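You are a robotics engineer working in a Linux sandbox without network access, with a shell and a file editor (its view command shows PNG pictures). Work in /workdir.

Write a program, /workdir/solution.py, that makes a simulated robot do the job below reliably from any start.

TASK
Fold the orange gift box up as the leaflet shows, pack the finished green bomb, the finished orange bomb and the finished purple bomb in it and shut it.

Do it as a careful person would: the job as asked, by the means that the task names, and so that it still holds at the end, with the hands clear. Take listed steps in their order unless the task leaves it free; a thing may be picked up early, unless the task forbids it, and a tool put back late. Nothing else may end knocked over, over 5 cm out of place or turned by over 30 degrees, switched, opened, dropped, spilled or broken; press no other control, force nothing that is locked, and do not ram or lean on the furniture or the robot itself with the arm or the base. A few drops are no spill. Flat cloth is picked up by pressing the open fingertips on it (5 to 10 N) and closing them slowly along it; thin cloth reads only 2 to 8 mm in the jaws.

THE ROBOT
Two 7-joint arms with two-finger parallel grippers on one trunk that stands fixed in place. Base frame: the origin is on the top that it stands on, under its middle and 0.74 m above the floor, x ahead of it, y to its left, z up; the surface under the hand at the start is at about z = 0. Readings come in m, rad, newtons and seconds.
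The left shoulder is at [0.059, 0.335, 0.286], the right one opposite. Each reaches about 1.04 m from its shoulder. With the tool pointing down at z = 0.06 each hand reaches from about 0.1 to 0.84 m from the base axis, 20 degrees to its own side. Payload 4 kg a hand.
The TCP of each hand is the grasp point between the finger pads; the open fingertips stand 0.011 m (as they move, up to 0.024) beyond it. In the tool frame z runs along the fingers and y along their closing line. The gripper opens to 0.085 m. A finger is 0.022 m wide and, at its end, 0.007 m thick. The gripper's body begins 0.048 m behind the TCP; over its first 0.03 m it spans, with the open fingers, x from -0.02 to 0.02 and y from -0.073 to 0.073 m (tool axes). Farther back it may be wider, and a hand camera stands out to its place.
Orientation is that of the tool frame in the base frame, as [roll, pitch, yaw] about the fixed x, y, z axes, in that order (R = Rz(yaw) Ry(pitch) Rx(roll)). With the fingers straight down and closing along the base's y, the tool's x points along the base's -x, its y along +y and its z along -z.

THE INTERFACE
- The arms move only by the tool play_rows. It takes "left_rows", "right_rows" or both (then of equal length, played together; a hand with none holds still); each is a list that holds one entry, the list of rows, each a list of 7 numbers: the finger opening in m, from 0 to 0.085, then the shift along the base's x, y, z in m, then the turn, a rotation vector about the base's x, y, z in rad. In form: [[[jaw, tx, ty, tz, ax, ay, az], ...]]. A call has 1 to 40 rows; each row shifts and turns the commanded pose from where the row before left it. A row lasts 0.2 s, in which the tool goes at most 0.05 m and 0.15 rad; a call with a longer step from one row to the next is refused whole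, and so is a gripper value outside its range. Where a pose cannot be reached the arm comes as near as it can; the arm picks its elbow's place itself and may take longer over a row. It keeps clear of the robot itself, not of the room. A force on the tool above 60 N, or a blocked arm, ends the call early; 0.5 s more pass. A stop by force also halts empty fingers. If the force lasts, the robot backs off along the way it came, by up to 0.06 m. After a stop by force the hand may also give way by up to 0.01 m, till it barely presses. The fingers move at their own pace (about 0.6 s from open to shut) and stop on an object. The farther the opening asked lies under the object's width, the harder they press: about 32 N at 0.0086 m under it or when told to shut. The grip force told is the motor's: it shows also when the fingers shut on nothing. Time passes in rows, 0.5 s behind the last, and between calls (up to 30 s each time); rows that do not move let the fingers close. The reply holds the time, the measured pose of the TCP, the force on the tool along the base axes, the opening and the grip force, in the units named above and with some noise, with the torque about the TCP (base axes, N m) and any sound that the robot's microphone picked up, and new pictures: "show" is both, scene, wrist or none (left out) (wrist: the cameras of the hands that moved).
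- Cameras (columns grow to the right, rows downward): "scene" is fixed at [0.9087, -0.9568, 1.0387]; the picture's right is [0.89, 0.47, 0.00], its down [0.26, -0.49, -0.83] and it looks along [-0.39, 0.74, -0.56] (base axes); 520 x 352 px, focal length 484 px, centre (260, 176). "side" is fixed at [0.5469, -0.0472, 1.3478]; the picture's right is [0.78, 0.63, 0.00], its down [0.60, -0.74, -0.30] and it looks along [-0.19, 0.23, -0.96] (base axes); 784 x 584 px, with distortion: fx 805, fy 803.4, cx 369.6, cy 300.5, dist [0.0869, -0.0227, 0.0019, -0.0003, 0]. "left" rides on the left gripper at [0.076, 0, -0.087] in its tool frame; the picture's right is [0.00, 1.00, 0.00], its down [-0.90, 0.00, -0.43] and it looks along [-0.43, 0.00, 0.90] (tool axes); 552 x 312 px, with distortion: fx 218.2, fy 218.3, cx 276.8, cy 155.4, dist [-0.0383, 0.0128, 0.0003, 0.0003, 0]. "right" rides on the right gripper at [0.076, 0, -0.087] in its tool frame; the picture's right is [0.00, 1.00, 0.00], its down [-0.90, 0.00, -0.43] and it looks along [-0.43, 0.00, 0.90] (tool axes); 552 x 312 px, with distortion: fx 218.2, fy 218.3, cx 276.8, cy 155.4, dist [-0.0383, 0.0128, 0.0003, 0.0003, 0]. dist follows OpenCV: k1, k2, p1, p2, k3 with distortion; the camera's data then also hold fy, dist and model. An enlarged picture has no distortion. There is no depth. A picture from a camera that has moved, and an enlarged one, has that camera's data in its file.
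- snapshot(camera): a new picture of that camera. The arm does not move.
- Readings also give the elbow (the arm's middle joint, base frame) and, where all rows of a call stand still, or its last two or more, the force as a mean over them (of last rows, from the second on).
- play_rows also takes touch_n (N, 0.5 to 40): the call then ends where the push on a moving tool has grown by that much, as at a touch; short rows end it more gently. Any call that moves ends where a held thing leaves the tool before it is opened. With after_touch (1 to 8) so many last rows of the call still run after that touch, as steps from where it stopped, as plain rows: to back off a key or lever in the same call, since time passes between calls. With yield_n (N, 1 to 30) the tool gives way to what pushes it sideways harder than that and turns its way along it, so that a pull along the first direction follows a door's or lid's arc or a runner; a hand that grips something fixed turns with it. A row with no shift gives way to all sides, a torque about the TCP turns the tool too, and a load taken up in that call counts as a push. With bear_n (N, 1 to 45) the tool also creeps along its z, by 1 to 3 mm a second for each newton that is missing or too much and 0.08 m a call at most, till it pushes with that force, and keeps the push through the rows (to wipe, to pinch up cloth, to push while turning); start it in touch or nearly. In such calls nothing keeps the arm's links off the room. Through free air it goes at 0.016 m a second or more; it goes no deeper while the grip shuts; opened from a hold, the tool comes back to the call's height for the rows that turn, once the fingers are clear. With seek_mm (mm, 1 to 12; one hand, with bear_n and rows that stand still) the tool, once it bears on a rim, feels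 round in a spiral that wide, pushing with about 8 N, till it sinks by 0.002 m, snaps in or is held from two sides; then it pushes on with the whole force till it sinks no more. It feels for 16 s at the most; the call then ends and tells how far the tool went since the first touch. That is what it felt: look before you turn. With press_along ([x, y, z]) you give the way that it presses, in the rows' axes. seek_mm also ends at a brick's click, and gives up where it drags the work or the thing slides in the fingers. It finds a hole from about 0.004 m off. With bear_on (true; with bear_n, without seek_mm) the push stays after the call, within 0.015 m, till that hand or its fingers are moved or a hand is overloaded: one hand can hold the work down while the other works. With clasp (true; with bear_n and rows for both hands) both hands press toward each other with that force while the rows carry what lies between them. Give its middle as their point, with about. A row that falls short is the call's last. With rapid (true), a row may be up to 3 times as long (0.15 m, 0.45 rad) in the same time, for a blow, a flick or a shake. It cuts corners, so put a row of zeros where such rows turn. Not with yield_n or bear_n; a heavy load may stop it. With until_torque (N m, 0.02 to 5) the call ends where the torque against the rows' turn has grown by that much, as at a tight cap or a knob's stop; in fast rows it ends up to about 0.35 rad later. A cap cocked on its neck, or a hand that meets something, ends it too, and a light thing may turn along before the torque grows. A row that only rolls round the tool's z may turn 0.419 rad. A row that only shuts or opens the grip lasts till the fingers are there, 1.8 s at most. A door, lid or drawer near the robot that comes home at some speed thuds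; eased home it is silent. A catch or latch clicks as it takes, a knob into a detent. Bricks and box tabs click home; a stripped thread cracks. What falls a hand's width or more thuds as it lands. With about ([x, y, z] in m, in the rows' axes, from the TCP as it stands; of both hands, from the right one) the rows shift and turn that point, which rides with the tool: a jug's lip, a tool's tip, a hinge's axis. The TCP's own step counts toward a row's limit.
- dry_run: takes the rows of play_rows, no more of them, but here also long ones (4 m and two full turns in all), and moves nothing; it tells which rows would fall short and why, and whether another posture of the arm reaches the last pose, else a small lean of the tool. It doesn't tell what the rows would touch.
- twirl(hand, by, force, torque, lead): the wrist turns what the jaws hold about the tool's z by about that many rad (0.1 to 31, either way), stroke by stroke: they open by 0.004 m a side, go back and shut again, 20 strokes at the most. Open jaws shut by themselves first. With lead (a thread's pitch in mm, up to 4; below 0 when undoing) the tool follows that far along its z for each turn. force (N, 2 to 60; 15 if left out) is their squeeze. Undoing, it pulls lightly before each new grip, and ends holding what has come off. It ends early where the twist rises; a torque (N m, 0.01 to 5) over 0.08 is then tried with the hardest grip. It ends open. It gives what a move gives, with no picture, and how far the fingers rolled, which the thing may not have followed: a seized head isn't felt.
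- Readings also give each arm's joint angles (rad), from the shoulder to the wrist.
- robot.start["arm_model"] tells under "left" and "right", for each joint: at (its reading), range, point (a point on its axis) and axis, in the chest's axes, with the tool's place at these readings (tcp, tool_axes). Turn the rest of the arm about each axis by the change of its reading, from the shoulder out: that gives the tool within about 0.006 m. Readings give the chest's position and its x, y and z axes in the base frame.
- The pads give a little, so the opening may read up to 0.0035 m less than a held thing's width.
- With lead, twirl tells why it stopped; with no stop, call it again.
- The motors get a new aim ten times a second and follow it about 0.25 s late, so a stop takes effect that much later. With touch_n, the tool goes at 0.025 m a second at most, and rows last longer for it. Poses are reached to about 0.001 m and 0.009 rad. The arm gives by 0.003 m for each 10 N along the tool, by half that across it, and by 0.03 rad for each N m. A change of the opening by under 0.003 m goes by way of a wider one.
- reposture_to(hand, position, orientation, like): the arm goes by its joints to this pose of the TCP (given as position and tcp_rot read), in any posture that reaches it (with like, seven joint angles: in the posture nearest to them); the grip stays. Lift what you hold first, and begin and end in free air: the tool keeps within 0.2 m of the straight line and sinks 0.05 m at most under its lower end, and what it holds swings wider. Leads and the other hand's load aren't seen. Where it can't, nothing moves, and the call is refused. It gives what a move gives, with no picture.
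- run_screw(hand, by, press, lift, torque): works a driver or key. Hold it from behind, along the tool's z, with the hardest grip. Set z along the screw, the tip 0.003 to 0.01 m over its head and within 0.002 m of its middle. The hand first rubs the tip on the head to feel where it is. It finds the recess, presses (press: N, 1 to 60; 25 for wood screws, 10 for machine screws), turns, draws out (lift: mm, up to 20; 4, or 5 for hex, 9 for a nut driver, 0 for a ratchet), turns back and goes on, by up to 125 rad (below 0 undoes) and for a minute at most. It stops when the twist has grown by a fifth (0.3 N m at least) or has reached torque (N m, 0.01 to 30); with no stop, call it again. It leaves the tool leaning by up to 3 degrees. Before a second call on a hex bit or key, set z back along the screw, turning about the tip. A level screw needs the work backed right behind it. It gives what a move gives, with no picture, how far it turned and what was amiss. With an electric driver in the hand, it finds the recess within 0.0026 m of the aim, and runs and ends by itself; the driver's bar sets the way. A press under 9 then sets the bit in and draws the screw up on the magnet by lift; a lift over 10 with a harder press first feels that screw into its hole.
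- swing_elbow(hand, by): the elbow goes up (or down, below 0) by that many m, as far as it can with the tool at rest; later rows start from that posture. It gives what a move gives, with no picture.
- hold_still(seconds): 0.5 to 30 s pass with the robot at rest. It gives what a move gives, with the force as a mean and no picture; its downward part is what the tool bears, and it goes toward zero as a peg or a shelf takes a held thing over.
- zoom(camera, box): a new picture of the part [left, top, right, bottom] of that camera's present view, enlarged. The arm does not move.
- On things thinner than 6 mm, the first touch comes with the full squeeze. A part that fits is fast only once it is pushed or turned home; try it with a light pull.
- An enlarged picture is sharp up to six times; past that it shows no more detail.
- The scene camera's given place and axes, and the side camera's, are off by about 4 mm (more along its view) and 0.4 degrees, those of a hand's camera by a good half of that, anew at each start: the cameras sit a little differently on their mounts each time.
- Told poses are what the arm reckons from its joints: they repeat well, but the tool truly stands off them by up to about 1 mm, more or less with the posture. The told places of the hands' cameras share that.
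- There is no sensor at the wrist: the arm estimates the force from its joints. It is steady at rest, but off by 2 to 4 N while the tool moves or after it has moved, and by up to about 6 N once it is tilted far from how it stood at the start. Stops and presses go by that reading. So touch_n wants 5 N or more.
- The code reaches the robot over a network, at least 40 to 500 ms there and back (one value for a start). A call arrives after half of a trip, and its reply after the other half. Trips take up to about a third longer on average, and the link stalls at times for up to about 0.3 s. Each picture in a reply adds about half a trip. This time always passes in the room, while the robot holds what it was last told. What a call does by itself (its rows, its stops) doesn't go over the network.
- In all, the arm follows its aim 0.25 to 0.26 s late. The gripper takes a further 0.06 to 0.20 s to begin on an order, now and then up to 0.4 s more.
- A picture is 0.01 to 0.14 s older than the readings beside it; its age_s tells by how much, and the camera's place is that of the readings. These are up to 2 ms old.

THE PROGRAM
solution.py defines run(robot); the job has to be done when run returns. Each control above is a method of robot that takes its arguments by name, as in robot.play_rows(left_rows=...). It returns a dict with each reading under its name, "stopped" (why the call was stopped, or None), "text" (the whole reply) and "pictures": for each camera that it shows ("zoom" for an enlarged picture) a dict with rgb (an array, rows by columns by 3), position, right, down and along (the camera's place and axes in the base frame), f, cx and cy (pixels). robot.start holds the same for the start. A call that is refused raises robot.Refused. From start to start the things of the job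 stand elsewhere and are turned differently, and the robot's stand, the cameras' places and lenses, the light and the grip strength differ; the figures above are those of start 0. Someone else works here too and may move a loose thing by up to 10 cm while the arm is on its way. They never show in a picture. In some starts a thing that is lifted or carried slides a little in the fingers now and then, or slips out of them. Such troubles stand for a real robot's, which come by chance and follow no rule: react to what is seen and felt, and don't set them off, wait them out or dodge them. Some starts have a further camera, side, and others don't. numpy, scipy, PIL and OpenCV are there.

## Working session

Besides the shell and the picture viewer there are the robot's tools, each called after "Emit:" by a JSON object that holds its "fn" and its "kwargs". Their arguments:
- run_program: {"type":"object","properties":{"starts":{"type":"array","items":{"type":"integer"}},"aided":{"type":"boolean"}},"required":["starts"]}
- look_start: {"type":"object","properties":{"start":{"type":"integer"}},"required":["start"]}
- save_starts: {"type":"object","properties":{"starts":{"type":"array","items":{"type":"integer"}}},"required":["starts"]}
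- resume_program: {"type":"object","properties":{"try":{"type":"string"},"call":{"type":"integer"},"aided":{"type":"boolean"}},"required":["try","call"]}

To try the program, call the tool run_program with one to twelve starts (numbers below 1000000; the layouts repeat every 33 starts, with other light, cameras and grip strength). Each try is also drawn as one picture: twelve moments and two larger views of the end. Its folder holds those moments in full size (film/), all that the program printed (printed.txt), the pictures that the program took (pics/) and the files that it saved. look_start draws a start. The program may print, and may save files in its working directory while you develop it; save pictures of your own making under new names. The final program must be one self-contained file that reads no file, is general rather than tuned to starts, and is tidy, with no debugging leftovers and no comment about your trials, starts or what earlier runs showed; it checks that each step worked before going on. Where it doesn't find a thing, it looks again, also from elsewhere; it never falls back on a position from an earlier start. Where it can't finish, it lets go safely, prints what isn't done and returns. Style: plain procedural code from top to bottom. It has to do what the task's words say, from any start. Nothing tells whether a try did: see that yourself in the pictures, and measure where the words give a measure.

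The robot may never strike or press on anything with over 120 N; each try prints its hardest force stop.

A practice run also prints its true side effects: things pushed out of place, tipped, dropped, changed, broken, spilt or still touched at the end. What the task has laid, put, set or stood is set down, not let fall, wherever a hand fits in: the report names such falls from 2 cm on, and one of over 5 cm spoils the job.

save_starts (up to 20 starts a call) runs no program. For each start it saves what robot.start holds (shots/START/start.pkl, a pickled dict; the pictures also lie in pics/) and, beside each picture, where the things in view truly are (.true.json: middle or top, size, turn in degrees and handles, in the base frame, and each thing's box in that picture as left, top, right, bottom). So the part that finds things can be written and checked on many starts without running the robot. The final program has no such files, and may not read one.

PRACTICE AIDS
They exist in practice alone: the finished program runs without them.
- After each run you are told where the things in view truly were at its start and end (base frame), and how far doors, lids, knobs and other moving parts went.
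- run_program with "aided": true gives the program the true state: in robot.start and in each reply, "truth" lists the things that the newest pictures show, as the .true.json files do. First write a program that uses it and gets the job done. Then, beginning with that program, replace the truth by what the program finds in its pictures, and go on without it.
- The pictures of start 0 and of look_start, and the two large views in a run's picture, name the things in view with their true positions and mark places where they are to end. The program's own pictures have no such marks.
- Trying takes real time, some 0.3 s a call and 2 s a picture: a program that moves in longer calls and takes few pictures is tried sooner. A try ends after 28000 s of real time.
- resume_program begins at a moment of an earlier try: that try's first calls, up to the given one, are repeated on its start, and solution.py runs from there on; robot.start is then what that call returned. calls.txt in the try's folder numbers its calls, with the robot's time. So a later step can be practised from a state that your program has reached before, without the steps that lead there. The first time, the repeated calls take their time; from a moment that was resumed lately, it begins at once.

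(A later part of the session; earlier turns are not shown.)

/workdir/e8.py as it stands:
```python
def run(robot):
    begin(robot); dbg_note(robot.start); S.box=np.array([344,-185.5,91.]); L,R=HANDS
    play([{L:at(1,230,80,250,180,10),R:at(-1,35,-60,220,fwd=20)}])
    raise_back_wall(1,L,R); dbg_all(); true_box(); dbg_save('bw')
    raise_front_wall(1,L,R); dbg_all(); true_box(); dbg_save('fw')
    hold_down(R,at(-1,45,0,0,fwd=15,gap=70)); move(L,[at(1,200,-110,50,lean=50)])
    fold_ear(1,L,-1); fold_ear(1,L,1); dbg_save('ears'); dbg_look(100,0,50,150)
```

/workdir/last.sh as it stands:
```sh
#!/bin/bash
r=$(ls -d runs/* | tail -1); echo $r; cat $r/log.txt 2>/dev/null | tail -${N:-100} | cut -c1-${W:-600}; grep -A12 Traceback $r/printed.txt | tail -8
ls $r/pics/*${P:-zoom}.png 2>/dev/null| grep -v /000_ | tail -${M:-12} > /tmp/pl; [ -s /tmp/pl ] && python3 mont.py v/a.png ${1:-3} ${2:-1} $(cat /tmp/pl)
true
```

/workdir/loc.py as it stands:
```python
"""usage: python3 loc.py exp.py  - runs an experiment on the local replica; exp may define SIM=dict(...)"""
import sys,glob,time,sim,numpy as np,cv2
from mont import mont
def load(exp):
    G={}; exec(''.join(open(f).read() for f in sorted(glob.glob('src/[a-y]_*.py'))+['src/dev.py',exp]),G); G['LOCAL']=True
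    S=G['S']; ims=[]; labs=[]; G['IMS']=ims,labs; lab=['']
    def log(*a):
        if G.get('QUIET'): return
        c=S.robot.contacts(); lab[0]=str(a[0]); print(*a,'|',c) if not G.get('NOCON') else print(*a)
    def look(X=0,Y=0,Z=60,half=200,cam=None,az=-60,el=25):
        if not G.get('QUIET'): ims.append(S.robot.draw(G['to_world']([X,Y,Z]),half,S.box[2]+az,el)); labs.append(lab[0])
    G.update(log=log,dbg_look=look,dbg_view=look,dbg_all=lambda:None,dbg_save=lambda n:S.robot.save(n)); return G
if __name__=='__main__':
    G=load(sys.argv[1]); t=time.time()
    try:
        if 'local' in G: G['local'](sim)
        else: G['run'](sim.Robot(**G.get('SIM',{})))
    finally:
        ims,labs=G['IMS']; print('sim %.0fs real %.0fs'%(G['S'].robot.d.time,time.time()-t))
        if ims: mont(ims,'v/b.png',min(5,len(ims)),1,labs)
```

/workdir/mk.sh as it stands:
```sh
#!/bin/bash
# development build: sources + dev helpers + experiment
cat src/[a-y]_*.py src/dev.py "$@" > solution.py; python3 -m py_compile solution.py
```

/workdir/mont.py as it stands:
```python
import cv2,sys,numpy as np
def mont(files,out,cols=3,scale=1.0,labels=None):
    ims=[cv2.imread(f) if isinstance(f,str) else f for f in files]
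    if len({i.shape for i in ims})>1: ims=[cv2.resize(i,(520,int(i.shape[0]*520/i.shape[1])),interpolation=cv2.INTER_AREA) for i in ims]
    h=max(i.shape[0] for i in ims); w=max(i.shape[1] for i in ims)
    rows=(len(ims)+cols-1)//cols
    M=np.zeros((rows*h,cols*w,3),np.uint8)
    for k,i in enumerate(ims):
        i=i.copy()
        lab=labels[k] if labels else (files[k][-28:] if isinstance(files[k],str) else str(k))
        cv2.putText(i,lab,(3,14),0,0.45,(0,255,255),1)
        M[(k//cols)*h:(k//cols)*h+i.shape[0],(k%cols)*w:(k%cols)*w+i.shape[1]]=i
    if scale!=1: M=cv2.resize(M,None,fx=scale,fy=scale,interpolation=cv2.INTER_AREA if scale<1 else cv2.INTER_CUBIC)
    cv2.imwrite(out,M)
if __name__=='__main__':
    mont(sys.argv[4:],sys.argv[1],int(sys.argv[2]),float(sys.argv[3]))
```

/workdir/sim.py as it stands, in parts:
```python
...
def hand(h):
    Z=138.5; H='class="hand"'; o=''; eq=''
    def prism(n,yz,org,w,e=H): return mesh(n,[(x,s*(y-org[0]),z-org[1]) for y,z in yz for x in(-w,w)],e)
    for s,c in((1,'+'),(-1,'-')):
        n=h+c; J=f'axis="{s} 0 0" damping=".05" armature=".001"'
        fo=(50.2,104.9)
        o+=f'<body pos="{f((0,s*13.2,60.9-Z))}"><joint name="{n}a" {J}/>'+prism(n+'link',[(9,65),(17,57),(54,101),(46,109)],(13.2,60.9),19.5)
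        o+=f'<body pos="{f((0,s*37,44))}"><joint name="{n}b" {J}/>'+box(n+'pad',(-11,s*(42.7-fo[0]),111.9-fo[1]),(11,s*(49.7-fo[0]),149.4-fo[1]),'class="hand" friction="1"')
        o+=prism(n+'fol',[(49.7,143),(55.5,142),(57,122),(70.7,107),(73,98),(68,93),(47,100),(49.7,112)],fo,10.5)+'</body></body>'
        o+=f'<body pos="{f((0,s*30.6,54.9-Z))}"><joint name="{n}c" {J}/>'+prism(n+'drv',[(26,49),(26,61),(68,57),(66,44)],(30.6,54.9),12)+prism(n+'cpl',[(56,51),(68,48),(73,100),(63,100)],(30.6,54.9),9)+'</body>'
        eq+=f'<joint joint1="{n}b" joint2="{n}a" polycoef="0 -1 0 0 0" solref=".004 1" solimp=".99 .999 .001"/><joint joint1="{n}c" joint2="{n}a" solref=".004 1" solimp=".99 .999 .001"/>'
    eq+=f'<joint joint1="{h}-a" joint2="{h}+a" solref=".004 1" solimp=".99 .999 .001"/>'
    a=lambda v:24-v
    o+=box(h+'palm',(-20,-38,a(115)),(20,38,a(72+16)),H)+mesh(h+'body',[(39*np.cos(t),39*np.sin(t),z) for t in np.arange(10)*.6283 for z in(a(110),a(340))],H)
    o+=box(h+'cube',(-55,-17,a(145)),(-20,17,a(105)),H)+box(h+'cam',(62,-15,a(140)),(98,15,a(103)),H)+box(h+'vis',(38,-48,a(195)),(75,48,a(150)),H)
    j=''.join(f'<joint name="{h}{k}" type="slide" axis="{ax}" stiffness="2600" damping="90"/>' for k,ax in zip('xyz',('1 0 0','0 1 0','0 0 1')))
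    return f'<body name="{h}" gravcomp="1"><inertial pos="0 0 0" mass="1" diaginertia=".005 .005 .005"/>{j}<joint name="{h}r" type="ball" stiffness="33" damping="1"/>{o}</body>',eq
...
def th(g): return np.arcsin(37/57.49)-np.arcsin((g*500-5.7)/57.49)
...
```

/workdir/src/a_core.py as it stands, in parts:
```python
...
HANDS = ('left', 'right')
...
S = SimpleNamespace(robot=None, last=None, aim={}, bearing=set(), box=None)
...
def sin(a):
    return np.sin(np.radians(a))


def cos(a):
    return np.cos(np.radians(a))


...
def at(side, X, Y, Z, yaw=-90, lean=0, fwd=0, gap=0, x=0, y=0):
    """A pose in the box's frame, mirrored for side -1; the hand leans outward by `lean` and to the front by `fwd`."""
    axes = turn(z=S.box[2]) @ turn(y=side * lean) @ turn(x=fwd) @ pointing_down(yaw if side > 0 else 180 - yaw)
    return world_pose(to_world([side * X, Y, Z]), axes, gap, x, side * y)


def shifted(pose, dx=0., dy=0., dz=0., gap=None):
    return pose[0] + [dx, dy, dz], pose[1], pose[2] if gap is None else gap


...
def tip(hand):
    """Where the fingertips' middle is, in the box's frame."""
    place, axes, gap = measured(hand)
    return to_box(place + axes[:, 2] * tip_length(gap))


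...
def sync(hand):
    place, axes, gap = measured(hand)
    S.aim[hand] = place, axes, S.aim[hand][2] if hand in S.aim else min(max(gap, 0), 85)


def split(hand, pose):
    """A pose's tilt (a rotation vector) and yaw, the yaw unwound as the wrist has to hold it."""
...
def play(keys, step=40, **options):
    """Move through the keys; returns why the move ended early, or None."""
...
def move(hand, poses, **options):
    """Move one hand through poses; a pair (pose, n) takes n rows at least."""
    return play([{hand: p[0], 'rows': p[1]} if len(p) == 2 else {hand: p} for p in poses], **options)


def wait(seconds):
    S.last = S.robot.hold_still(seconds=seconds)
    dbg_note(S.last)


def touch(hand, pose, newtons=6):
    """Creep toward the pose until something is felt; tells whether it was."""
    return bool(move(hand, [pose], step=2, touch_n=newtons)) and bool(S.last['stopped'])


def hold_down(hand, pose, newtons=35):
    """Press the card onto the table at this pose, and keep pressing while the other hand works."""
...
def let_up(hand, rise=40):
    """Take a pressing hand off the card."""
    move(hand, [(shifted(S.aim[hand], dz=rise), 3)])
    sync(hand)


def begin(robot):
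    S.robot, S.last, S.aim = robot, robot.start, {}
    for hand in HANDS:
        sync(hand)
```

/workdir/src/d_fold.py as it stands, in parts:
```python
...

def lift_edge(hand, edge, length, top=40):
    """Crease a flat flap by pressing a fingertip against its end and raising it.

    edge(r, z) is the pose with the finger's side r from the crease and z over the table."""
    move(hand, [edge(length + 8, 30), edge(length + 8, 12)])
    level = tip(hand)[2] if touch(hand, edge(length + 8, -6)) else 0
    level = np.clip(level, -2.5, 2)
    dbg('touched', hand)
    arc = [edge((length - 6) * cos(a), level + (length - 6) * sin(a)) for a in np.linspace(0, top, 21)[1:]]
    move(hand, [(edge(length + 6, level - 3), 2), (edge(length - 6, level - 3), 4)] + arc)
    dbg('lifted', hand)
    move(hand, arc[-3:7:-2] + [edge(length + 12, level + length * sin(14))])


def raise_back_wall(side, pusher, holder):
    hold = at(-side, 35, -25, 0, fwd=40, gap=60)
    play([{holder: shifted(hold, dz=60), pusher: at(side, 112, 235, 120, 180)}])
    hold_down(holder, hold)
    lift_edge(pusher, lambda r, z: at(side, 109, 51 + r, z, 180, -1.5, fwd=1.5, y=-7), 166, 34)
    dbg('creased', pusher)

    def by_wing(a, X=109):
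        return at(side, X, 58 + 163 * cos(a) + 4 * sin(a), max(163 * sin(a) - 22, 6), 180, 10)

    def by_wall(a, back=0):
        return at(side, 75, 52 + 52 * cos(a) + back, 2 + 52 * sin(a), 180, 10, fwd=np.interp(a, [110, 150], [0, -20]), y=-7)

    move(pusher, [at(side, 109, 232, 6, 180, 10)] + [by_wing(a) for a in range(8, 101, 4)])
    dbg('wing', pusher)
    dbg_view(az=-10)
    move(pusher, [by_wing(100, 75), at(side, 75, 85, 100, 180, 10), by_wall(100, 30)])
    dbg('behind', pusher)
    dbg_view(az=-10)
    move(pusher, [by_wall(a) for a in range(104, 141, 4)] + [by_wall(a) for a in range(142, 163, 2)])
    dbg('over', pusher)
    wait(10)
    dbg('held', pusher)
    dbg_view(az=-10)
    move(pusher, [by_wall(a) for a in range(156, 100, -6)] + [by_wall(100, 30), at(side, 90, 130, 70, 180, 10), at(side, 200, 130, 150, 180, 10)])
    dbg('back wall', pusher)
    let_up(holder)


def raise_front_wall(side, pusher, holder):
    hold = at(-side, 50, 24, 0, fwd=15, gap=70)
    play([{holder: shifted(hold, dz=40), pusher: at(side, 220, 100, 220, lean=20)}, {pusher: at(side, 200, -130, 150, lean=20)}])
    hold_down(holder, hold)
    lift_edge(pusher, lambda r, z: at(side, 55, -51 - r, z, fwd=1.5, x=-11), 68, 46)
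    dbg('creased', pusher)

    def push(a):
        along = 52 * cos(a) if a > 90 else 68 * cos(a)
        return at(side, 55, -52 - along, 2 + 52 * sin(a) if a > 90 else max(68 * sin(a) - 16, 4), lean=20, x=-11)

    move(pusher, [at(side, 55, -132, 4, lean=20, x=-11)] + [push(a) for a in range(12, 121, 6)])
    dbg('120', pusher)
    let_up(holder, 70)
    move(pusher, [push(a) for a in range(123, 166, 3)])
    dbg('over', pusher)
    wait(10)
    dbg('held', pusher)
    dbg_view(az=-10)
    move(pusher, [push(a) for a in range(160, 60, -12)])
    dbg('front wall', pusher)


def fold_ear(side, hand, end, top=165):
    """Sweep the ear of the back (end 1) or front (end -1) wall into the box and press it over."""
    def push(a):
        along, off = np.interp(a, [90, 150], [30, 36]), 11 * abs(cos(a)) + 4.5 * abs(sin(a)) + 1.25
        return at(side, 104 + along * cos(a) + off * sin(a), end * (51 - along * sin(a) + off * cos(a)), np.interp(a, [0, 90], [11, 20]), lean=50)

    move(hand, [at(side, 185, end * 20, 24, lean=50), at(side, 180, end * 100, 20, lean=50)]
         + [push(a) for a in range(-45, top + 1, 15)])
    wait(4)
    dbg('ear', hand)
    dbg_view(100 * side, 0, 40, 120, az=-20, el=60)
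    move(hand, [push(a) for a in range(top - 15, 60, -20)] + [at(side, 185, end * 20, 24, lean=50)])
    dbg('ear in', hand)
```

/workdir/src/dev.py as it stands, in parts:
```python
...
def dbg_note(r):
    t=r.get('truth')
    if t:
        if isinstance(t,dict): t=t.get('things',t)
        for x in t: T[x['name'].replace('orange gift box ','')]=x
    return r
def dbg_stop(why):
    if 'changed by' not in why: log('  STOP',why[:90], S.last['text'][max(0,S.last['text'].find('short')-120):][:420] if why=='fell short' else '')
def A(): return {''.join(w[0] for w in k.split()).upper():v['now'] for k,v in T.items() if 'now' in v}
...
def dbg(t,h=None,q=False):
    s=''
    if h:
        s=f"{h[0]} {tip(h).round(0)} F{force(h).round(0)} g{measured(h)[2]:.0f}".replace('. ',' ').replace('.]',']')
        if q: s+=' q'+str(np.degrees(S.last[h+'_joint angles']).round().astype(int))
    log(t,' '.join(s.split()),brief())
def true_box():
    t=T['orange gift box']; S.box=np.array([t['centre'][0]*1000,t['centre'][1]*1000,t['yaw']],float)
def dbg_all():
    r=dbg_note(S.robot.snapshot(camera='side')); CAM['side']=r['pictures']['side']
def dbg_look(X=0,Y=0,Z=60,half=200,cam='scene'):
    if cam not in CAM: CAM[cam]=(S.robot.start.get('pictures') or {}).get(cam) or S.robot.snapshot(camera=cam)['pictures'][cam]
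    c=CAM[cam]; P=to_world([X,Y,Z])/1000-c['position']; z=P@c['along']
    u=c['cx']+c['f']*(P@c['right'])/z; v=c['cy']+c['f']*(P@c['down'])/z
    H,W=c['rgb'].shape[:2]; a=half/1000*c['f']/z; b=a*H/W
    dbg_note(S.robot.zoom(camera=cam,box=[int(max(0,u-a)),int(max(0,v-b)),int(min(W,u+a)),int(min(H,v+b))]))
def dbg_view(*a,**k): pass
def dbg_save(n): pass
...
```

```bash
cd /workdir; python3 - <<'EOF'
s=open('sim.py').read()
s=s.replace('''<joint name="{n}a" {J}/>''','''<joint name="{n}a" range="-5 {np.degrees(th(0))}" solreflimit=".004 1" solimplimit=".99 .999 .001" {J}/>''')
s=s.replace('armature=".001"','armature=".003"')
open('sim.py','w').write(s)
s=open('src/d_fold.py').read()
s=s.replace("y=-7), 166, 34)","y=-7), 164, 34)")
a=s.index('def raise_front_wall'); b=s.index('def fold_ear')
s=s[:a]+'''def raise_front_wall(side, pusher, holder):
    hold = at(-side, 50, 15, 0, fwd=15, gap=70)
    play([{holder: shifted(hold, dz=40), pusher: at(side, 220, 100, 220, lean=20)}, {pusher: at(side, 200, -130, 150, lean=20)}])
    hold_down(holder, hold)
    lift_edge(pusher, lambda r, z: at(side, 55, -51 - r, z, fwd=1.5, x=-11), 68, 46)
    dbg('creased', pusher)
    let_up(holder)
    hold = at(-side, 175, 0, 0, yaw=0, lean=20, gap=70)
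    move(holder, [at(-side, 60, -15, 70, fwd=15, gap=70), at(-side, 190, -15, 70, lean=20, fwd=10, gap=70), shifted(hold, dz=60)])
    hold_down(holder, hold)

    def push(a):
        along = 52 * cos(a) if a > 90 else 68 * cos(a)
        back = np.interp(a, [90, 150], [0, 12])
        return at(side, 30, -52 - along, 2 + 52 * sin(a) if a > 90 else max(68 * sin(a) - 16, 4), fwd=back, x=-11)

    move(pusher, [at(side, 30, -132, 14, x=-11), at(side, 30, -132, 4, x=-11)] + [push(a) for a in range(12, 141, 6)]
         + [push(a) for a in range(141, 163, 3)])
    dbg('over', pusher)
    wait(10)
    dbg('held', pusher)
    dbg_view(az=-10)
    move(pusher, [push(a) for a in range(160, 60, -12)])
    dbg('front wall', pusher)


'''+s[b:]
open('src/d_fold.py','w').write(s)
EOF
sed -i 's/    hold_down(R,at(-1,45,0,0,fwd=15,gap=70)); move(L,\[at(1,200,-110,50,lean=50)\])/    move(L,[at(1,200,-110,50,lean=50)])/' e8.py
python3 loc.py e8.py | sed 's/base:r.pad=[0-9]* *//g; s/L[OI]W:r.pad=[0-9]* *//g'
```

```text
touched l [109 230 1] F[0 0 0] g0 [344 -185 91]  | l-pad:table=6
lifted l [110 190 89] F[2 4 0] g0 [346 -185 91] BW=13 L=34 | l-pad:table=12 L:l-pad=18
creased l [109 234 40] F[ 0 0 -0] g0 [346 -184 91] L=12 | L:l-pad=8
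wing l [110 34 139] F[1 1 2] g0 [345 -184 91] BW=83 L=33 RLW=4 | RLW:l-fol=13
behind l [77 80 56] F[6 1 8] g0 [340 -198 98] BW=38 L=128 RLW=8 | L:l-fol=45 RLW:l-fol=9 L:l-pad=25 RLW:l-pad=8
  STOP the force passed its limit  | L:l-pad=10 RLW:l-pad=12 TF:r+link=11 RLW:l+pad=8 TF:rpalm=1 L:l+pad=37 TF:r+fol=18
over l [80 26 52] F[1 3 7] g0 [344 -196 98] BW=64 L=129 RLW=4 TF=-64 | 
held l [81 26 52] F[1 4 7] g0 [346 -195 98] BW=62 L=131 RLW=4 TF=-63 | L:l+pad=1 RLW:l+pad=5 TF:rpalm=1 TF:r+link=3
  STOP the force passed its limit  | L:l+pad=42 RLW:l+pad=8 TF:r+link=13 TF:r+fol=19
back wall l [81 23 50] F[0 4 7] g0 [346 -195 98] BW=61 L=133 RLW=4 TF=-64 | 
touched l [ 55 -138 0] F[-0 0 0] g0 [253 -187 89] BW=68 L=111 TF=-37 | L:l+pad=8 RLW:l+pad=6 TF:rpalm=2 TF:r+link=4 RBE:ROW=11 RLW:l-pad=2 TF:rcube=3 FW:r-pad=18 FW:r+pad=14 LFE:r+pad=4 l+pad:table=3 l-pad:table=3
lifted l [ 55 -105 45] F[ 0 0 -0] g0 [254 -187 89] BW=68 L=112 TF=-37 | l+pad:table=7 l-pad:table=7 FW:r+pad=12 FW:r-pad=13 LFE:r+pad=4 TF:rcube=2
creased l [ 55 -142 17] F[-0 -0 -0] g0 [254 -187 89] BW=68 L=112 TF=-37 | FW:r+pad=12 FW:r-pad=12 LFE:r+pad=4 TF:rcube=2
over l [ 30 -13 16] F[ 0 0 -0] g0 [255 -187 89] BW=54 L=78 TF=-44 | FW:r+pad=10 FW:r-pad=11 LFE:r+pad=3 TF:rcube=2 r-pad:table=17 r+pad:table=17
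held l [ 30 -13 16] F[ 0 0 -0] g0 [255 -187 89] BW=54 L=78 TF=-44 | r+pad:table=17 r-pad:table=17
front wall l [ 30 -93 45] F[ 0 -0 -0] g0 [255 -187 89] BW=54 L=78 TF=-44 | r+pad:table=17 r-pad:table=17
ear l [ 73 -29 20] F[ 0 -0 -0] g0 [255 -187 89] BW=54 L=78 TF=-44 | r+pad:table=17 r-pad:table=17
ear in l [185 -20 24] F[ 0 0 -0] g0 [255 -187 89] BW=54 L=78 TF=-44 | r+pad:table=17 r-pad:table=17
ear l [73 29 20] F[ 0 -0 -0] g0 [257 -220 91] BW=53 L=77 TF=-44 | r+pad:table=17 r-pad:table=17 RBE:l+fol=2
ear in l [185 20 24] F[ 0 -0 -0] g0 [257 -220 91] BW=54 L=78 TF=-44 | r+pad:table=17 r-pad:table=17
sim 114s real 12s
```

```bash
cd /workdir; python3 - <<'EOF'
s=open('src/d_fold.py').read()
a=s.index('def lift_edge'); b=s.index('def fold_ear')
s=s[:a]+'''def lift_edge(hand, edge, length, top, squeeze):
    """Crease a flat flap by pressing a fingertip against its end and raising it by `top` degrees.

    edge(r, z) is the pose with the finger's side r from the crease and z over the table."""
    move(hand, [edge(length + 8, 30), edge(length + 8, 12)])
    level = np.clip(tip(hand)[2], -2.5, 2) if touch(hand, edge(length + 8, -6)) else 0
    dbg('touched', hand)
    r = length - squeeze
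    arc = [edge(r * cos(a), level + r * sin(a)) for a in np.linspace(0, top, 21)[1:]]
    move(hand, [(edge(length + 6, level - 3), 2), (edge(r, level - 3), 4)])
    dbg('squeezed', hand)
    move(hand, arc)
    dbg('lifted', hand)
    move(hand, arc[-3:7:-2] + [edge(length + 12, level + length * sin(14))])


def holding(side, X):
    return at(-side, X, 0, 0, yaw=0, lean=25, gap=76)


def crease_walls(side, pusher, holder):
    play([{holder: shifted(holding(side, -20), dz=60), pusher: at(side, 112, 235, 120, 180)}])
    hold_down(holder, holding(side, -20))
    lift_edge(pusher, lambda r, z: at(side, 109, 51 + r, z, 180, -1.5, fwd=1.5, y=-7), 164, 34, 4.5)
    dbg('creased', pusher)
    move(pusher, [at(side, 130, 235, 110, 180), at(side, 190, 50, 110, -135), at(side, 85, -130, 60)])
    lift_edge(pusher, lambda r, z: at(side, 85, -51 - r, z, fwd=1.5, x=-11), 68, 46, 6)
    dbg('creased', pusher)
    let_up(holder)


def raise_back_wall(side, pusher):
    def by_wing(a):
        overlap = np.interp(a, [8, 40, 130], [17, 24, 34])
        if a <= 90:
            return at(side, 109, 52 + 163 * cos(a), 163 * sin(a) - overlap, 180, 10, y=-7 - 6 * cos(a))
        return by_wall(a, 163 - overlap, 109)

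    def by_wall(a, r=52, X=40):
        return at(side, X, 52 + r * cos(a), 2 + r * sin(a), 180, 10, y=-7)

    move(pusher, [at(side, 112, 235, 110, 180, 10), at(side, 109, 232, 6, 180, 10)] + [by_wing(a) for a in range(8, 131, 4)])
    dbg('wing', pusher)
    dbg_view(az=-10)
    move(pusher, [(by_wall(130, 100, 80), 3), (by_wall(130), 5)])
    dbg('behind', pusher)
    dbg_view(az=-10)
    move(pusher, [by_wall(a) for a in range(133, 161, 3)])
    dbg('over', pusher)
    wait(10)
    dbg('held', pusher)
    dbg_view(az=-10)
    move(pusher, [by_wall(a) for a in range(156, 100, -6)] + [at(side, 40, 100, 54, 180, 10), at(side, 60, 160, 60, 180, 10),
                                                              at(side, 230, 160, 80, 180, 10)])
    dbg('back wall', pusher)


def raise_front_wall(side, pusher):
    def push(a):
        along = 52 * cos(a) if a > 90 else 68 * cos(a)
        height = 2 + 52 * sin(a) if a > 90 else max(68 * sin(a) - 16, 4)
        return at(side, 30, -52 - along, height, fwd=np.interp(a, [90, 150], [0, 12]), x=-11)

    move(pusher, [at(side, 250, 0, 110, -135), at(side, 200, -132, 80, x=-11), at(side, 30, -132, 40, x=-11), at(side, 30, -132, 4, x=-11)]
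         + [push(a) for a in range(12, 141, 6)] + [push(a) for a in range(141, 160, 3)])
    dbg('over', pusher)
    wait(10)
    dbg('held', pusher)
    dbg_view(az=-10)
    move(pusher, [push(a) for a in range(160, 60, -12)])
    dbg('front wall', pusher)


'''+s[b:]
open('src/d_fold.py','w').write(s)
EOF
cat > e8.py <<'EOF'
def run(robot):
    begin(robot); dbg_note(robot.start); S.box=np.array([344,-185.5,91.]); L,R=HANDS
    play([{L:at(1,230,80,250,180,10),R:at(-1,35,-60,220,fwd=20)}])
    crease_walls(1,L,R); dbg_all(); true_box()
    play([{R:shifted(holding(1,175),dz=50),L:at(1,130,-100,110)},{L:at(1,190,50,110,-135)}]); hold_down(R,holding(1,175),42); dbg('hold',R,1)
    raise_back_wall(1,L); dbg_all(); true_box(); dbg_save('bw'); dbg_look()
    raise_front_wall(1,L); dbg_all(); true_box(); dbg_save('fw'); dbg_look()
    move(L,[at(1,200,-110,50,lean=50)]); dbg('out',L,1)
    let_up(R); move(R,[at(-1,175,0,100,lean=25,gap=70),at(-1,40,0,100,lean=10,fwd=15,gap=70)]); hold_down(R,at(-1,30,0,0,fwd=15,gap=70)); dbg('hold',R,1); dbg_all(); true_box()
    fold_ear(1,L,-1); dbg_look(100,0,50,150); fold_ear(1,L,1); dbg_save('ears'); dbg_look(100,0,50,150)
EOF
python3 loc.py e8.py | sed 's/base:r.pad=[0-9]* *//g; s/L\(OW\|IW\|WT\):r.pad=[0-9]* *//g'
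```

```text
touched l [109 230 1] F[0 0 0] g0 [345 -186 91]  | l-pad:table=6
squeezed l [109 224 1] F[ 0 15 7] g0 [345 -186 91]  | l-pad:table=12 L:l-pad=8
lifted l [109 194 92] F[ 1 10 5] g0 [347 -186 91] BW=28 L=10 | l-pad:table=6 L:l-pad=13 BW:r+pad=2
creased l [109 234 40] F[ 0 0 -0] g0 [347 -186 91] BW=7 | BW:r+pad=4 L:l-pad=11
touched l [ 85 -138 0] F[-0 0 0] g0 [348 -186 91] BW=7 | BW:r+pad=4 l+pad:table=3 l-pad:table=3
squeezed l [ 86 -132 0] F[ 1 -20 8] g0 [346 -186 91] BW=7 | l+pad:table=7 l-pad:table=7 BW:r+pad=4 FW:l+pad=10 FW:l-pad=8
lifted l [ 86 -111 48] F[ 2 -15 10] g0 [345 -186 92] BW=7 FW=45 | FW:l+pad=11 FW:l-pad=8 BW:r+pad=5 l+pad:table=4
creased l [ 85 -142 17] F[ 0 -0 -0] g0 [346 -186 92] BW=7 FW=20 | FW:l+pad=11 FW:l-pad=7 BW:r+pad=8
hold r [-175 0 7] F[ 1 1 38] g79 q[0 0 0 0 0 0 0] [346 -186 92] BW=7 FW=20 | BW:r+pad=7 
wing l [109 -21 104] F[ 0 -0 -0] g0 [348 -188 92] BW=7 FW=20 LIW=2 LWT=-2 | 
behind l [40 26 42] F[-0 0 -0] g0 [348 -188 92] BW=7 FW=20 LIW=2 LWT=-2 | 
over l [40 10 20] F[ 0 -0 -0] g0 [348 -188 92] BW=7 FW=20 LIW=2 LWT=-2 | 
held l [40 10 20] F[ 0 0 -0] g0 [348 -188 92] BW=7 FW=20 LIW=2 LWT=-2 | 
back wall l [230 160 80] F[ 0 0 -0] g0 [348 -188 92] BW=7 FW=20 LIW=2 LWT=-2 | 
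over l [ 30 -14 26] F[ 1 0 20] g0 [345 -189 93] BW=7 FW=149 LFE=-6 RFE=-6 | FW:l+pad=12 FW:l-pad=5 RFE:ROW=25 RFE:base=44 LFE:base=44 LFE:LOW=25
held l [ 31 -15 26] F[ 3 -1 19] g0 [346 -188 93] BW=7 FW=150 LFE=-6 RFE=-6 | RFE:base=46 LFE:base=46 FW:l+pad=12 FW:l-pad=5 RFE:ROW=25 LFE:LOW=25 
front wall l [ 30 -93 45] F[ 0 -0 -0] g0 [345 -189 93] BW=7 FW=88 LIW=2 LWT=-2 | RFE:base=48 LFE:base=48 FW:l+pad=12 FW:l-pad=7 RFE:ROW=26 LFE:LOW=26 
out l [ 200 -110 50] F[ 0 -0 -0] g0 q[0 0 0 0 0 0 0] [345 -189 93] BW=7 FW=88 LIW=2 LWT=-2 | 
hold r [-30 -0 6] F[-1 1 33] g71 q[0 0 0 0 0 0 0] [345 -188 93] BW=7 FW=88 | 
ear l [ 74 -28 20] F[2 3 2] g0 [345 -188 93] BW=7 FW=81 RFE=158 | RFE:l+pad=8 RFE:ROW=2 RFE:base=2
ear in l [185 -20 24] F[ 0 0 -0] g0 [345 -188 93] BW=7 FW=88 RFE=88 | RFE:l+pad=4
ear l [73 29 20] F[ 0 -0 -0] g0 [345 -187 93] BW=7 FW=88 RFE=88 | RBE:l-pad=2
ear in l [185 20 24] F[ 0 -0 -0] g0 [345 -187 93] BW=7 FW=88 RFE=88 | 
sim 128s real 13s
```

```bash
cd /workdir; python3 - <<'EOF'
s=open('src/d_fold.py').read()
s=s.replace("lean=25, gap=76)","lean=25, gap=62 if X < 100 else 76)").replace("164, 34, 4.5)","164, 42, 4.5)")
s=s.replace("""            return at(side, 109, 52 + 163 * cos(a), 163 * sin(a) - overlap, 180, 10, y=-7 - 6 * cos(a))""","""            return at(side, 109, 51 + 160 * cos(a), 160 * sin(a) - overlap, 180, 10, y=-7 - 6 * cos(a))""")
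s=s.replace("along = 52 * cos(a) if a > 90 else 68 * cos(a)","along = 52 * cos(a) if a > 90 else 65 * cos(a)")
open('src/d_fold.py','w').write(s)
EOF
python3 loc.py e8.py | sed 's/base:r.pad=[0-9]* *//g; s/L\(OW\|IW\|WT\):r.pad=[0-9]* *//g' | tail -n +9; ./mk.sh e8.py
```

```text
hold r [-175 0 7] F[ 1 1 38] g79 q[0 0 0 0 0 0 0] [345 -186 91] BW=6 FW=19 L=9 | 
wing l [109 -20 105] F[1 1 4] g0 [349 -187 91] BW=111 FW=19 L=29 LIW=2 LWT=-2 RLW=7 | RLW:l-fol=7 RLW:l-pad=4
behind l [46 26 50] F[14 2 20] g0 [350 -188 91] BW=65 FW=14 L=137 LIW=2 LWT=-2 RLW=2 TF=-7 | RLW:l-pad=10 L:l-pad=22 LBE:LOW=10 L:l+pad=19 FW:TF=3
over l [42 11 38] F[ 5 1 47] g0 [351 -188 91] BW=80 FW=8 L=141 LIW=2 LWT=-2 RLW=2 TF=-45 | FW:TF=4 L:l+pad=35 TF:base=12
held l [40 9 38] F[-0 -4 48] g0 [351 -187 91] BW=82 FW=9 L=139 LIW=2 LWT=-2 RLW=2 TF=-45 | TF:base=11 FW:TF=3 L:l+pad=39 
back wall l [230 160 80] F[ 0 -0 -0] g0 [351 -187 91] BW=37 FW=17 L=85 LIW=2 LWT=-2 RLW=2 TF=-22 | TF:base=10 FW:TF=3 L:l+pad=38 BW:RLW=1 RBE:RLW=1 BW:LLW=1 L:l-pad=5 TF:l-drv=1 TF:l-cpl=1
over l [ 31 -15 25] F[ 2 -2 18] g0 [349 -187 91] BW=37 FW=150 L=85 LFE=-6 RFE=-6 RLW=2 TF=-22 | FW:l+pad=12 FW:l-pad=5 RFE:ROW=25 RFE:base=46 LFE:base=46 LFE:LOW=25
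held l [ 31 -14 25] F[ 2 -1 18] g0 [348 -187 91] BW=37 FW=150 L=85 LFE=-6 RFE=-6 RLW=2 TF=-22 | RFE:base=46 LFE:base=46 FW:l+pad=12 FW:l-pad=4 RFE:ROW=25 LFE:LOW=25 
front wall l [ 30 -91 45] F[-0 -0 -0] g0 [348 -188 92] BW=37 FW=95 L=85 LIW=2 LWT=-2 RLW=2 TF=-22 | RFE:base=48 LFE:base=48 FW:l+pad=12 FW:l-pad=6 RFE:ROW=26 LFE:LOW=26 
out l [ 200 -110 50] F[ 0 -0 -0] g0 q[0 0 0 0 0 0 0] [348 -188 92] BW=37 FW=95 L=85 LIW=2 LWT=-2 RLW=2 TF=-22 | 
hold r [-30 0 6] F[-1 1 33] g71 q[0 0 0 0 0 0 0] [348 -187 92] BW=37 FW=95 L=85 RLW=2 TF=-22 | 
ear l [ 74 -28 20] F[5 3 1] g0 [346 -194 94] BW=37 FW=83 L=85 RFE=162 RLW=2 TF=-22 | RFE:l-pad=2 RFE:l+pad=33 RFE:ROW=16 RFE:base=6
ear in l [185 -20 24] F[ 0 0 -0] g0 [346 -192 94] BW=37 FW=92 L=85 RFE=91 RLW=2 TF=-22 | RFE:l+pad=4
ear l [73 29 20] F[ 0 0 -0] g0 [352 -197 96] BW=37 FW=92 L=85 RFE=91 RLW=2 TF=-22 | RBE:l+pad=63
ear in l [185 20 24] F[ 0 -0 -0] g0 [351 -196 96] BW=37 FW=92 L=85 RFE=91 RLW=2 TF=-22 | 
sim 128s real 14s
```

Emit:
{"fn": "run_program", "kwargs": {"starts": [7], "aided": true}}

```text
start 7: the program ran to its end; ended at 134 s after 51 calls; force stops 0; side effects: giftbox is still touched; picture: runs/017_start7/film.png
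truly, at the start (base frame, m): orange gift box middle [0.344, -0.185, 0.001], turned 91.0 degrees; finished green bomb middle [0.198, 0.213, 0.038], turned -178.0 degrees; orange gift box inside top [0.34, -0.185, 0.003], turned 91.0 degrees; finished orange bomb middle [0.185, 0.124, 0.038], turned 160.0 degrees; finished purple bomb middle [0.173, 0.035, 0.038], turned 177.0 degrees; orange gift box front wall middle [0.429, -0.184, 0.001], turned to 0.0 degrees (shut 90.0, open 0.0); orange gift box left front ear middle [0.429, -0.311, 0.001], turned to -0.0 degrees (shut 90.0, open 0.0); orange gift box left outer wall middle [0.346, -0.327, 0.001], turned to -0.0 degrees (shut 90.0, open 0.0); orange gift box back wall middle [0.258, -0.187, 0.001], turned to -0.0 degrees (shut 90.0, open 0.0); orange gift box right front ear middle [0.426, -0.057, 0.001], turned to -0.0 degrees (shut 90.0, open 0.0); orange gift box left wall top middle [0.346, -0.364, 0.001], turned to -0.0 degrees (shut 90.0, open 0.0); orange gift box left back ear middle [0.262, -0.313, 0.001], turned to 0.0 degrees (shut 90.0, open 0.0); orange gift box right outer wall middle [0.342, -0.044, 0.001], turned to -0.0 degrees (shut 90.0, open 0.0); orange gift box right inner wall middle [0.341, 0.029, 0.001], turned to -0.0 degrees (shut 90.0, open 0.0); orange gift box left inner wall middle [0.347, -0.4, 0.001], turned to -0.0 degrees (shut 90.0, open 0.0); orange gift box right wall top middle [0.341, -0.007, 0.001], turned to -0.0 degrees (shut 90.0, open 0.0)
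truly, at the end (base frame, m): orange gift box middle [0.342, -0.185, 0.001], turned 92.0 degrees; finished green bomb middle [0.198, 0.213, 0.038], turned -178.0 degrees; orange gift box inside top [0.338, -0.185, 0.003], turned 92.0 degrees; finished orange bomb middle [0.185, 0.124, 0.038], turned 160.0 degrees; finished purple bomb middle [0.188, 0.061, 0.038], turned 177.0 degrees; orange gift box right inner wall middle [0.335, 0.03, 0.001], turned to -0.0 degrees (shut 90.0, open 0.0); orange gift box right wall top middle [0.336, -0.006, 0.001], turned to -0.0 degrees (shut 90.0, open 0.0); orange gift box front wall middle [0.397, -0.183, 0.035], turned to 83.5 degrees (shut 90.0, open 0.0); orange gift box right outer wall middle [0.337, -0.043, 0.001], turned to 0.0 degrees (shut 90.0, open 0.0); orange gift box back wall middle [0.256, -0.188, 0.001], turned to 0.0 degrees (shut 90.0, open 0.0); orange gift box right back ear middle [0.254, -0.061, 0.001], turned to 0.0 degrees (shut 90.0, open 0.0); orange gift box right front ear middle [0.371, -0.08, 0.036], turned to 90.1 degrees (shut 90.0, open 0.0); orange gift box left outer wall middle [0.346, -0.326, 0.001], turned to 0.1 degrees (shut 90.0, open 0.0); orange gift box left front ear middle [0.407, -0.309, 0.033], turned to -16.4 degrees (shut 90.0, open 0.0); orange gift box left back ear middle [0.262, -0.314, 0.001], turned to 0.0 degrees (shut 90.0, open 0.0); orange gift box left wall top middle [0.347, -0.363, 0.001], turned to -1.3 degrees (shut 90.0, open 0.0)
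truly, parts that move: orange gift box front wall turns from 90 (shut) to 0 (open) degrees: 0 at the start, 0 to 152.5 on the way, 83.5 at the end; orange gift box left front ear turns from 90 (shut) to 0 (open) degrees: -0 at the start, -36.5 to -0 on the way, -16.4 at the end; orange gift box left outer wall turns from 90 (shut) to 0 (open) degrees: -0 at the start, -0 to 0.1 on the way, 0.1 at the end; orange gift box back wall turns from 90 (shut) to 0 (open) degrees: -0 at the start, -0 to -0 on the way, 0 at the end; orange gift box right front ear turns from 90 (shut) to 0 (open) degrees: -0 at the start, -36.5 to 156.7 on the way, 90.1 at the end; orange gift box left wall top turns from 90 (shut) to 0 (open) degrees: -0 at the start, -1.9 to -0 on the way, -1.3 at the end; orange gift box left back ear turns from 90 (shut) to 0 (open) degrees: 0 at the start, 0 to 0 on the way, 0 at the end; orange gift box right outer wall turns from 90 (shut) to 0 (open) degrees: -0 at the start, -0 to -0 on the way, 0 at the end
```

```bash
cd /workdir; ./last.sh 4 .8
```

```text
runs/017_start7
touched l [109 232 1] F[0 1 4] g0 [344 -185 91] 
squeezed l [109 220 1] F[1 7 9] g0 [344 -185 91] 
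lifted l [109 176 108] F[ 0 -2 2] g0 [344 -185 91] 
creased l [109 234 40] F[ 0 -0 2] g0 [344 -185 91] 
touched l [ 85 -138 0] F[-0 1 5] g0 [344 -185 91] 
squeezed l [ 85 -131 0] F[-2 -8 5] g0 [344 -185 91] 
lifted l [ 86 -112 47] F[-1 -6 6] g0 [343 -185 91] FW=43
creased l [ 86 -142 16] F[1 2 2] g0 [343 -185 91] FW=18
  STOP stopped in row 3 (right hand): the held thing left the tool; the commanded pose is now the 
hold r [-175 0 6] F[ 2 2 40] g85 q[-37 41 -10 128 -34 28 -28] [343 -185 91] FW=18
wing l [110 -22 104] F[-1 0 3] g0 [343 -185 91] FW=18 LIW=2 LWT=-2
behind l [41 25 41] F[ 2 -1 2] g0 [343 -185 91] FW=18 LIW=2 LWT=-2
over l [41 9 19] F[ 0 -1 4] g0 [343 -185 91] FW=18 LIW=2 LWT=-2
held l [40 9 19] F[-0 -1 4] g0 [343 -185 91] FW=18 LIW=2 LWT=-2
back wall l [231 160 79] F[ 1 -1 4] g0 [343 -185 91] FW=18 LIW=2 LWT=-2
over l [ 30 -19 29] F[ 3 -5 18] g0 [341 -185 92] FW=145 LFE=-11 LIW=2 LWT=-2 RFE=-11
held l [ 30 -16 24] F[ 0 -3 12] g0 [341 -185 92] FW=152 LFE=-36 LIW=2 LWT=-2 RFE=-36
front wall l [ 31 -92 44] F[1 0 2] g0 [341 -185 92] FW=90 LFE=-16 LIW=2 LWT=-2 RFE=-16
out l [ 201 -111 49] F[ 2 -2 2] g0 q[-28 66 -56 118 -4 7 1] [341 -185 92] FW=90 LFE=-16 LIW=2 LWT=-2 RFE=-16
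  STOP stopped in row 3 (right hand): the held thing left the tool; the commanded pose is now the 
hold r [-30 0 4] F[-0 8 36] g78 q[ 7 41 -16 119 10 36 -27] [341 -185 92] FW=90 LFE=-16 RFE=-16
ear l [ 73 -28 19] F[ 1 -1 2] g0 [341 -185 92] FW=84 LFE=-16 RFE=156
ear in l [186 -19 23] F[ 2 -1 3] g0 [341 -185 92] FW=84 LFE=-16 RFE=90
  STOP fell short .39]
left hand out of reach, approached as far as the arm can: row 3 (row 3: joint 4 at its end (1 is at the shoulder); short by 0.022 m and 0.0 rad)
right_position: [0.3458, -0.2145, 0.0169]
right_tcp_rot: [3.14, 0.255, 0.037]
right_contact_force: [-6.9, -0.6, 35.2]
right_still pressing with: 35
right_moment: [0.01, -0.14, -0.11]
right_finger_gap: 0.0777
right_grip_force: 17.1
right_joint angles: [0.119, 0.719, -0.2
ear l [184 52 22] F[ 2 -2 2] g0 [341 -185 92] FW=84 LFE=-16 RFE=90
ear in l [185 19 24] F[ 2 -1 2] g0 [342 -185 92] FW=84 LFE=-16 RFE=90
```

```bash
cd /workdir; python3 - <<'EOF'
s=open('src/d_fold.py').read()
s=s.replace("pusher: at(side, 112, 235, 120, 180)}","pusher: at(side, 112, 235, 120)}")
s=s.replace("at(side, 109, 51 + r, z, 180, -1.5, fwd=1.5, y=-7), 164, 42, 4.5)","at(side, 109, 51 + r, z, lean=-1, fwd=-1, x=11), 163, 42, 6)")
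s=s.replace("move(pusher, [at(side, 130, 235, 110, 180), at(side, 190, 50, 110, -135), at(side, 85, -130, 60)])","move(pusher, [at(side, 112, 240, 130), at(side, 85, -130, 110)])")
a=s.index('def raise_back_wall'); b=s.index('def raise_front_wall')
s=s[:a]+'''def raise_back_wall(side, pusher):
    def push(a, X, Y, Z):
        return at(side, X, Y, Z, fwd=np.interp(a, [30, 80], [0, -15]), x=11)

    def by_wing(a):
        overlap = np.interp(a, [8, 40, 130], [17, 24, 34])
        return push(a, 110, 51 + 160 * cos(a), 160 * sin(a) - overlap) if a <= 75 else by_wall(a, 163 - overlap, 110)

    def by_wall(a, r=52, X=40):
        return push(a, X, 52 + r * cos(a), 2 + r * sin(a))

    move(pusher, [at(side, 112, 240, 120), at(side, 110, 236, 6)] + [by_wing(a) for a in range(8, 91, 4)])
    dbg('wing', pusher)
    move(pusher, [by_wing(a) for a in range(94, 131, 4)])
    dbg('wing', pusher)
    dbg_view(az=-10)
    move(pusher, [(by_wall(130, 100, 80), 3), (by_wall(130), 5)])
    dbg('behind', pusher)
    dbg_view(az=-10)
    move(pusher, [by_wall(a) for a in range(133, 161, 3)])
    dbg('over', pusher)
    wait(10)
    dbg('held', pusher)
    dbg_view(az=-10)
    move(pusher, [by_wall(a) for a in range(156, 100, -6)] + [push(90, 40, 90, 54), push(90, 60, 170, 70), at(side, 80, 190, 130),
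                                                              at(side, 220, 170, 150)])
    dbg('back wall', pusher)


'''+s[b:]
s=s.replace("[at(side, 250, 0, 110, -135), at(side, 200, -132, 80, x=-11), at(side, 30, -132, 40, x=-11)","[at(side, 220, -60, 150), at(side, 60, -132, 110, x=-11), at(side, 30, -132, 40, x=-11)")
s=s.replace("lean=50)","lean=48, fwd=15)").replace("at(side, 180, end * 100, 20,","at(side, 172, end * 84, 16,").replace("range(-45, top + 1, 15)","range(-30, top + 1, 15)")
open('src/d_fold.py','w').write(s)
s=open('src/a_core.py').read()
s=s.replace("""    move(hand, [(shifted(S.aim[hand], dz=rise), 3)])
    sync(hand)""","""    move(hand, [(shifted(S.aim[hand], dz=rise), 3)])
    sync(hand)
    move(hand, [(S.aim[hand], 1)])""")
open('src/a_core.py','w').write(s)
s=open('src/dev.py').read()
s=s.replace("S.last['text'][max(0,S.last['text'].find('short')-120):][:420]","[l for l in S.last['text'].split('\\n') if 'short' in l][0][:300]").replace("if 'changed by' not in why:","if 'changed by' not in why and 'held thing' not in why:")
open('src/dev.py','w').write(s)
s=open('e8.py').read()
s=s.replace("L:at(1,130,-100,110)},{L:at(1,190,50,110,-135)}","L:at(1,100,-130,130)}").replace("at(1,230,80,250,180,10)","at(1,230,80,250)").replace("lean=50)","lean=48,fwd=15)")
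open('e8.py','w').write(s)
EOF
./mk.sh e8.py
```

```text
(no output)
```

Emit:
{"fn": "run_program", "kwargs": {"starts": [7], "aided": true}}

```text
start 7: the program ran to its end; ended at 139 s after 53 calls; force stops 0; side effects: giftbox is still touched; picture: runs/018_start7/film.png
truly, at the start (base frame, m): orange gift box middle [0.344, -0.185, 0.001], turned 91.0 degrees; finished green bomb middle [0.198, 0.213, 0.038], turned -178.0 degrees; orange gift box inside top [0.34, -0.185, 0.003], turned 91.0 degrees; finished orange bomb middle [0.185, 0.124, 0.038], turned 160.0 degrees; finished purple bomb middle [0.173, 0.035, 0.038], turned 177.0 degrees; orange gift box front wall middle [0.429, -0.184, 0.001], turned to 0.0 degrees (shut 90.0, open 0.0); orange gift box left front ear middle [0.429, -0.311, 0.001], turned to -0.0 degrees (shut 90.0, open 0.0); orange gift box left outer wall middle [0.346, -0.327, 0.001], turned to -0.0 degrees (shut 90.0, open 0.0); orange gift box back wall middle [0.258, -0.187, 0.001], turned to -0.0 degrees (shut 90.0, open 0.0); orange gift box right front ear middle [0.426, -0.057, 0.001], turned to -0.0 degrees (shut 90.0, open 0.0); orange gift box left wall top middle [0.346, -0.364, 0.001], turned to -0.0 degrees (shut 90.0, open 0.0); orange gift box left back ear middle [0.262, -0.313, 0.001], turned to 0.0 degrees (shut 90.0, open 0.0); orange gift box right outer wall middle [0.342, -0.044, 0.001], turned to -0.0 degrees (shut 90.0, open 0.0); orange gift box right inner wall middle [0.341, 0.029, 0.001], turned to -0.0 degrees (shut 90.0, open 0.0); orange gift box left inner wall middle [0.347, -0.4, 0.001], turned to -0.0 degrees (shut 90.0, open 0.0); orange gift box right wall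 top middle [0.341, -0.007, 0.001], turned to -0.0 degrees (shut 90.0, open 0.0)
truly, at the end (base frame, m): orange gift box middle [0.341, -0.186, 0.001], turned 92.0 degrees; finished green bomb middle [0.198, 0.213, 0.038], turned -178.0 degrees; orange gift box inside top [0.337, -0.186, 0.003], turned 92.0 degrees; finished orange bomb middle [0.185, 0.124, 0.038], turned 160.0 degrees; finished purple bomb middle [0.173, 0.035, 0.038], turned 177.0 degrees; orange gift box right inner wall middle [0.334, 0.029, 0.001], turned to -0.0 degrees (shut 90.0, open 0.0); orange gift box right wall top middle [0.335, -0.007, 0.001], turned to -0.0 degrees (shut 90.0, open 0.0); orange gift box front wall middle [0.398, -0.184, 0.035], turned to 81.1 degrees (shut 90.0, open 0.0); orange gift box right outer wall middle [0.336, -0.044, 0.001], turned to 0.0 degrees (shut 90.0, open 0.0); orange gift box back wall middle [0.256, -0.189, 0.001], turned to 0.0 degrees (shut 90.0, open 0.0); orange gift box right back ear middle [0.253, -0.062, 0.001], turned to 0.2 degrees (shut 90.0, open 0.0); orange gift box right front ear middle [0.372, -0.081, 0.037], turned to 91.1 degrees (shut 90.0, open 0.0); orange gift box left outer wall middle [0.346, -0.327, 0.001], turned to 0.1 degrees (shut 90.0, open 0.0); orange gift box left front ear middle [0.409, -0.309, 0.032], turned to -18.9 degrees (shut 90.0, open 0.0); orange gift box left back ear middle [0.262, -0.315, 0.001], turned to 0.0 degrees (shut 90.0, open 0.0); orange gift box left wall top middle [0.348, -0.364, 0.001], turned to -1.2 degrees (shut 90.0, open 0.0)
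truly, parts that move: orange gift box front wall turns from 90 (shut) to 0 (open) degrees: 0 at the start, 0 to 153.4 on the way, 81.1 at the end; orange gift box left front ear turns from 90 (shut) to 0 (open) degrees: -0 at the start, -40.5 to -0 on the way, -18.9 at the end; orange gift box left outer wall turns from 90 (shut) to 0 (open) degrees: -0 at the start, -0 to 0.1 on the way, 0.1 at the end; orange gift box back wall turns from 90 (shut) to 0 (open) degrees: -0 at the start, -0 to -0 on the way, 0 at the end; orange gift box right front ear turns from 90 (shut) to 0 (open) degrees: -0 at the start, -40.5 to 157.9 on the way, 91.1 at the end; orange gift box left wall top turns from 90 (shut) to 0 (open) degrees: -0 at the start, -1.9 to -0 on the way, -1.2 at the end; orange gift box left back ear turns from 90 (shut) to 0 (open) degrees: 0 at the start, 0 to 0 on the way, 0 at the end; orange gift box right outer wall turns from 90 (shut) to 0 (open) degrees: -0 at the start, -0 to 0.1 on the way, 0 at the end
```

```bash
cd /workdir; ./last.sh 4 .8
```

```text
runs/018_start7
touched l [109 233 1] F[-0 1 4] g0 [344 -185 91] 
squeezed l [109 222 1] F[ 1 8 10] g0 [344 -185 91] 
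lifted l [110 178 106] F[-1 -0 2] g0 [344 -185 91] 
creased l [110 237 39] F[-1 0 2] g0 [344 -185 91] 
touched l [ 85 -138 0] F[1 0 4] g0 [344 -185 91] 
squeezed l [ 85 -131 0] F[ -3 -11 6] g0 [344 -185 91] 
lifted l [ 86 -111 48] F[ 1 -7 6] g0 [343 -185 91] FW=44
creased l [ 86 -141 16] F[0 1 2] g0 [343 -185 91] FW=18
hold r [-174 1 6] F[ 1 2 40] g85 q[-37 41 -10 129 -34 27 -27] [343 -185 91] FW=18
wing l [112 68 132] F[0 1 4] g0 [343 -185 91] FW=18 LIW=2 LWT=-2
wing l [112 -20 97] F[ 0 -1 5] g0 [343 -185 91] FW=18 LIW=2 LWT=-2
behind l [42 30 39] F[0 0 4] g0 [343 -185 91] FW=18 LIW=2 LWT=-2
over l [41 15 17] F[-0 1 2] g0 [343 -185 91] FW=18 LIW=2 LWT=-2
held l [41 15 17] F[-2 0 4] g0 [343 -185 91] FW=18 LIW=2 LWT=-2
back wall l [222 172 149] F[0 1 3] g0 [342 -185 91] FW=18 LIW=2 LWT=-2
over l [ 31 -18 28] F[ 3 -4 18] g0 [341 -185 92] FW=147 LFE=-15 LIW=2 LWT=-2 RFE=-15
held l [ 31 -15 23] F[-0 -3 11] g0 [340 -186 92] FW=153 LFE=-40 LIW=2 LWT=-2 RFE=-40
front wall l [ 32 -91 44] F[-1 3 2] g0 [341 -186 92] FW=91 LFE=-19 LIW=2 LWT=-2 RFE=-19
out l [ 202 -110 49] F[ 2 -3 1] g0 q[-21 65 -49 102 -11 34 5] [341 -186 92] FW=91 LFE=-19 LIW=2 LWT=-2 RFE=-19
hold r [-29 -0 4] F[ 0 6 35] g77 q[ 7 41 -16 118 10 36 -27] [341 -186 92] FW=91 LFE=-19 RFE=-19
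ear l [ 74 -29 20] F[ 4 -1 1] g0 [341 -186 92] FW=81 LFE=-19 RFE=158
ear in l [186 -20 23] F[ 1 -1 2] g0 [341 -186 92] FW=81 LFE=-19 RFE=91
ear l [75 29 19] F[ 1 -1 2] g0 [341 -186 92] FW=81 LFE=-19 RFE=91
ear in l [187 20 23] F[ 2 -1 1] g0 [341 -186 92] FW=81 LFE=-19 RFE=91
```

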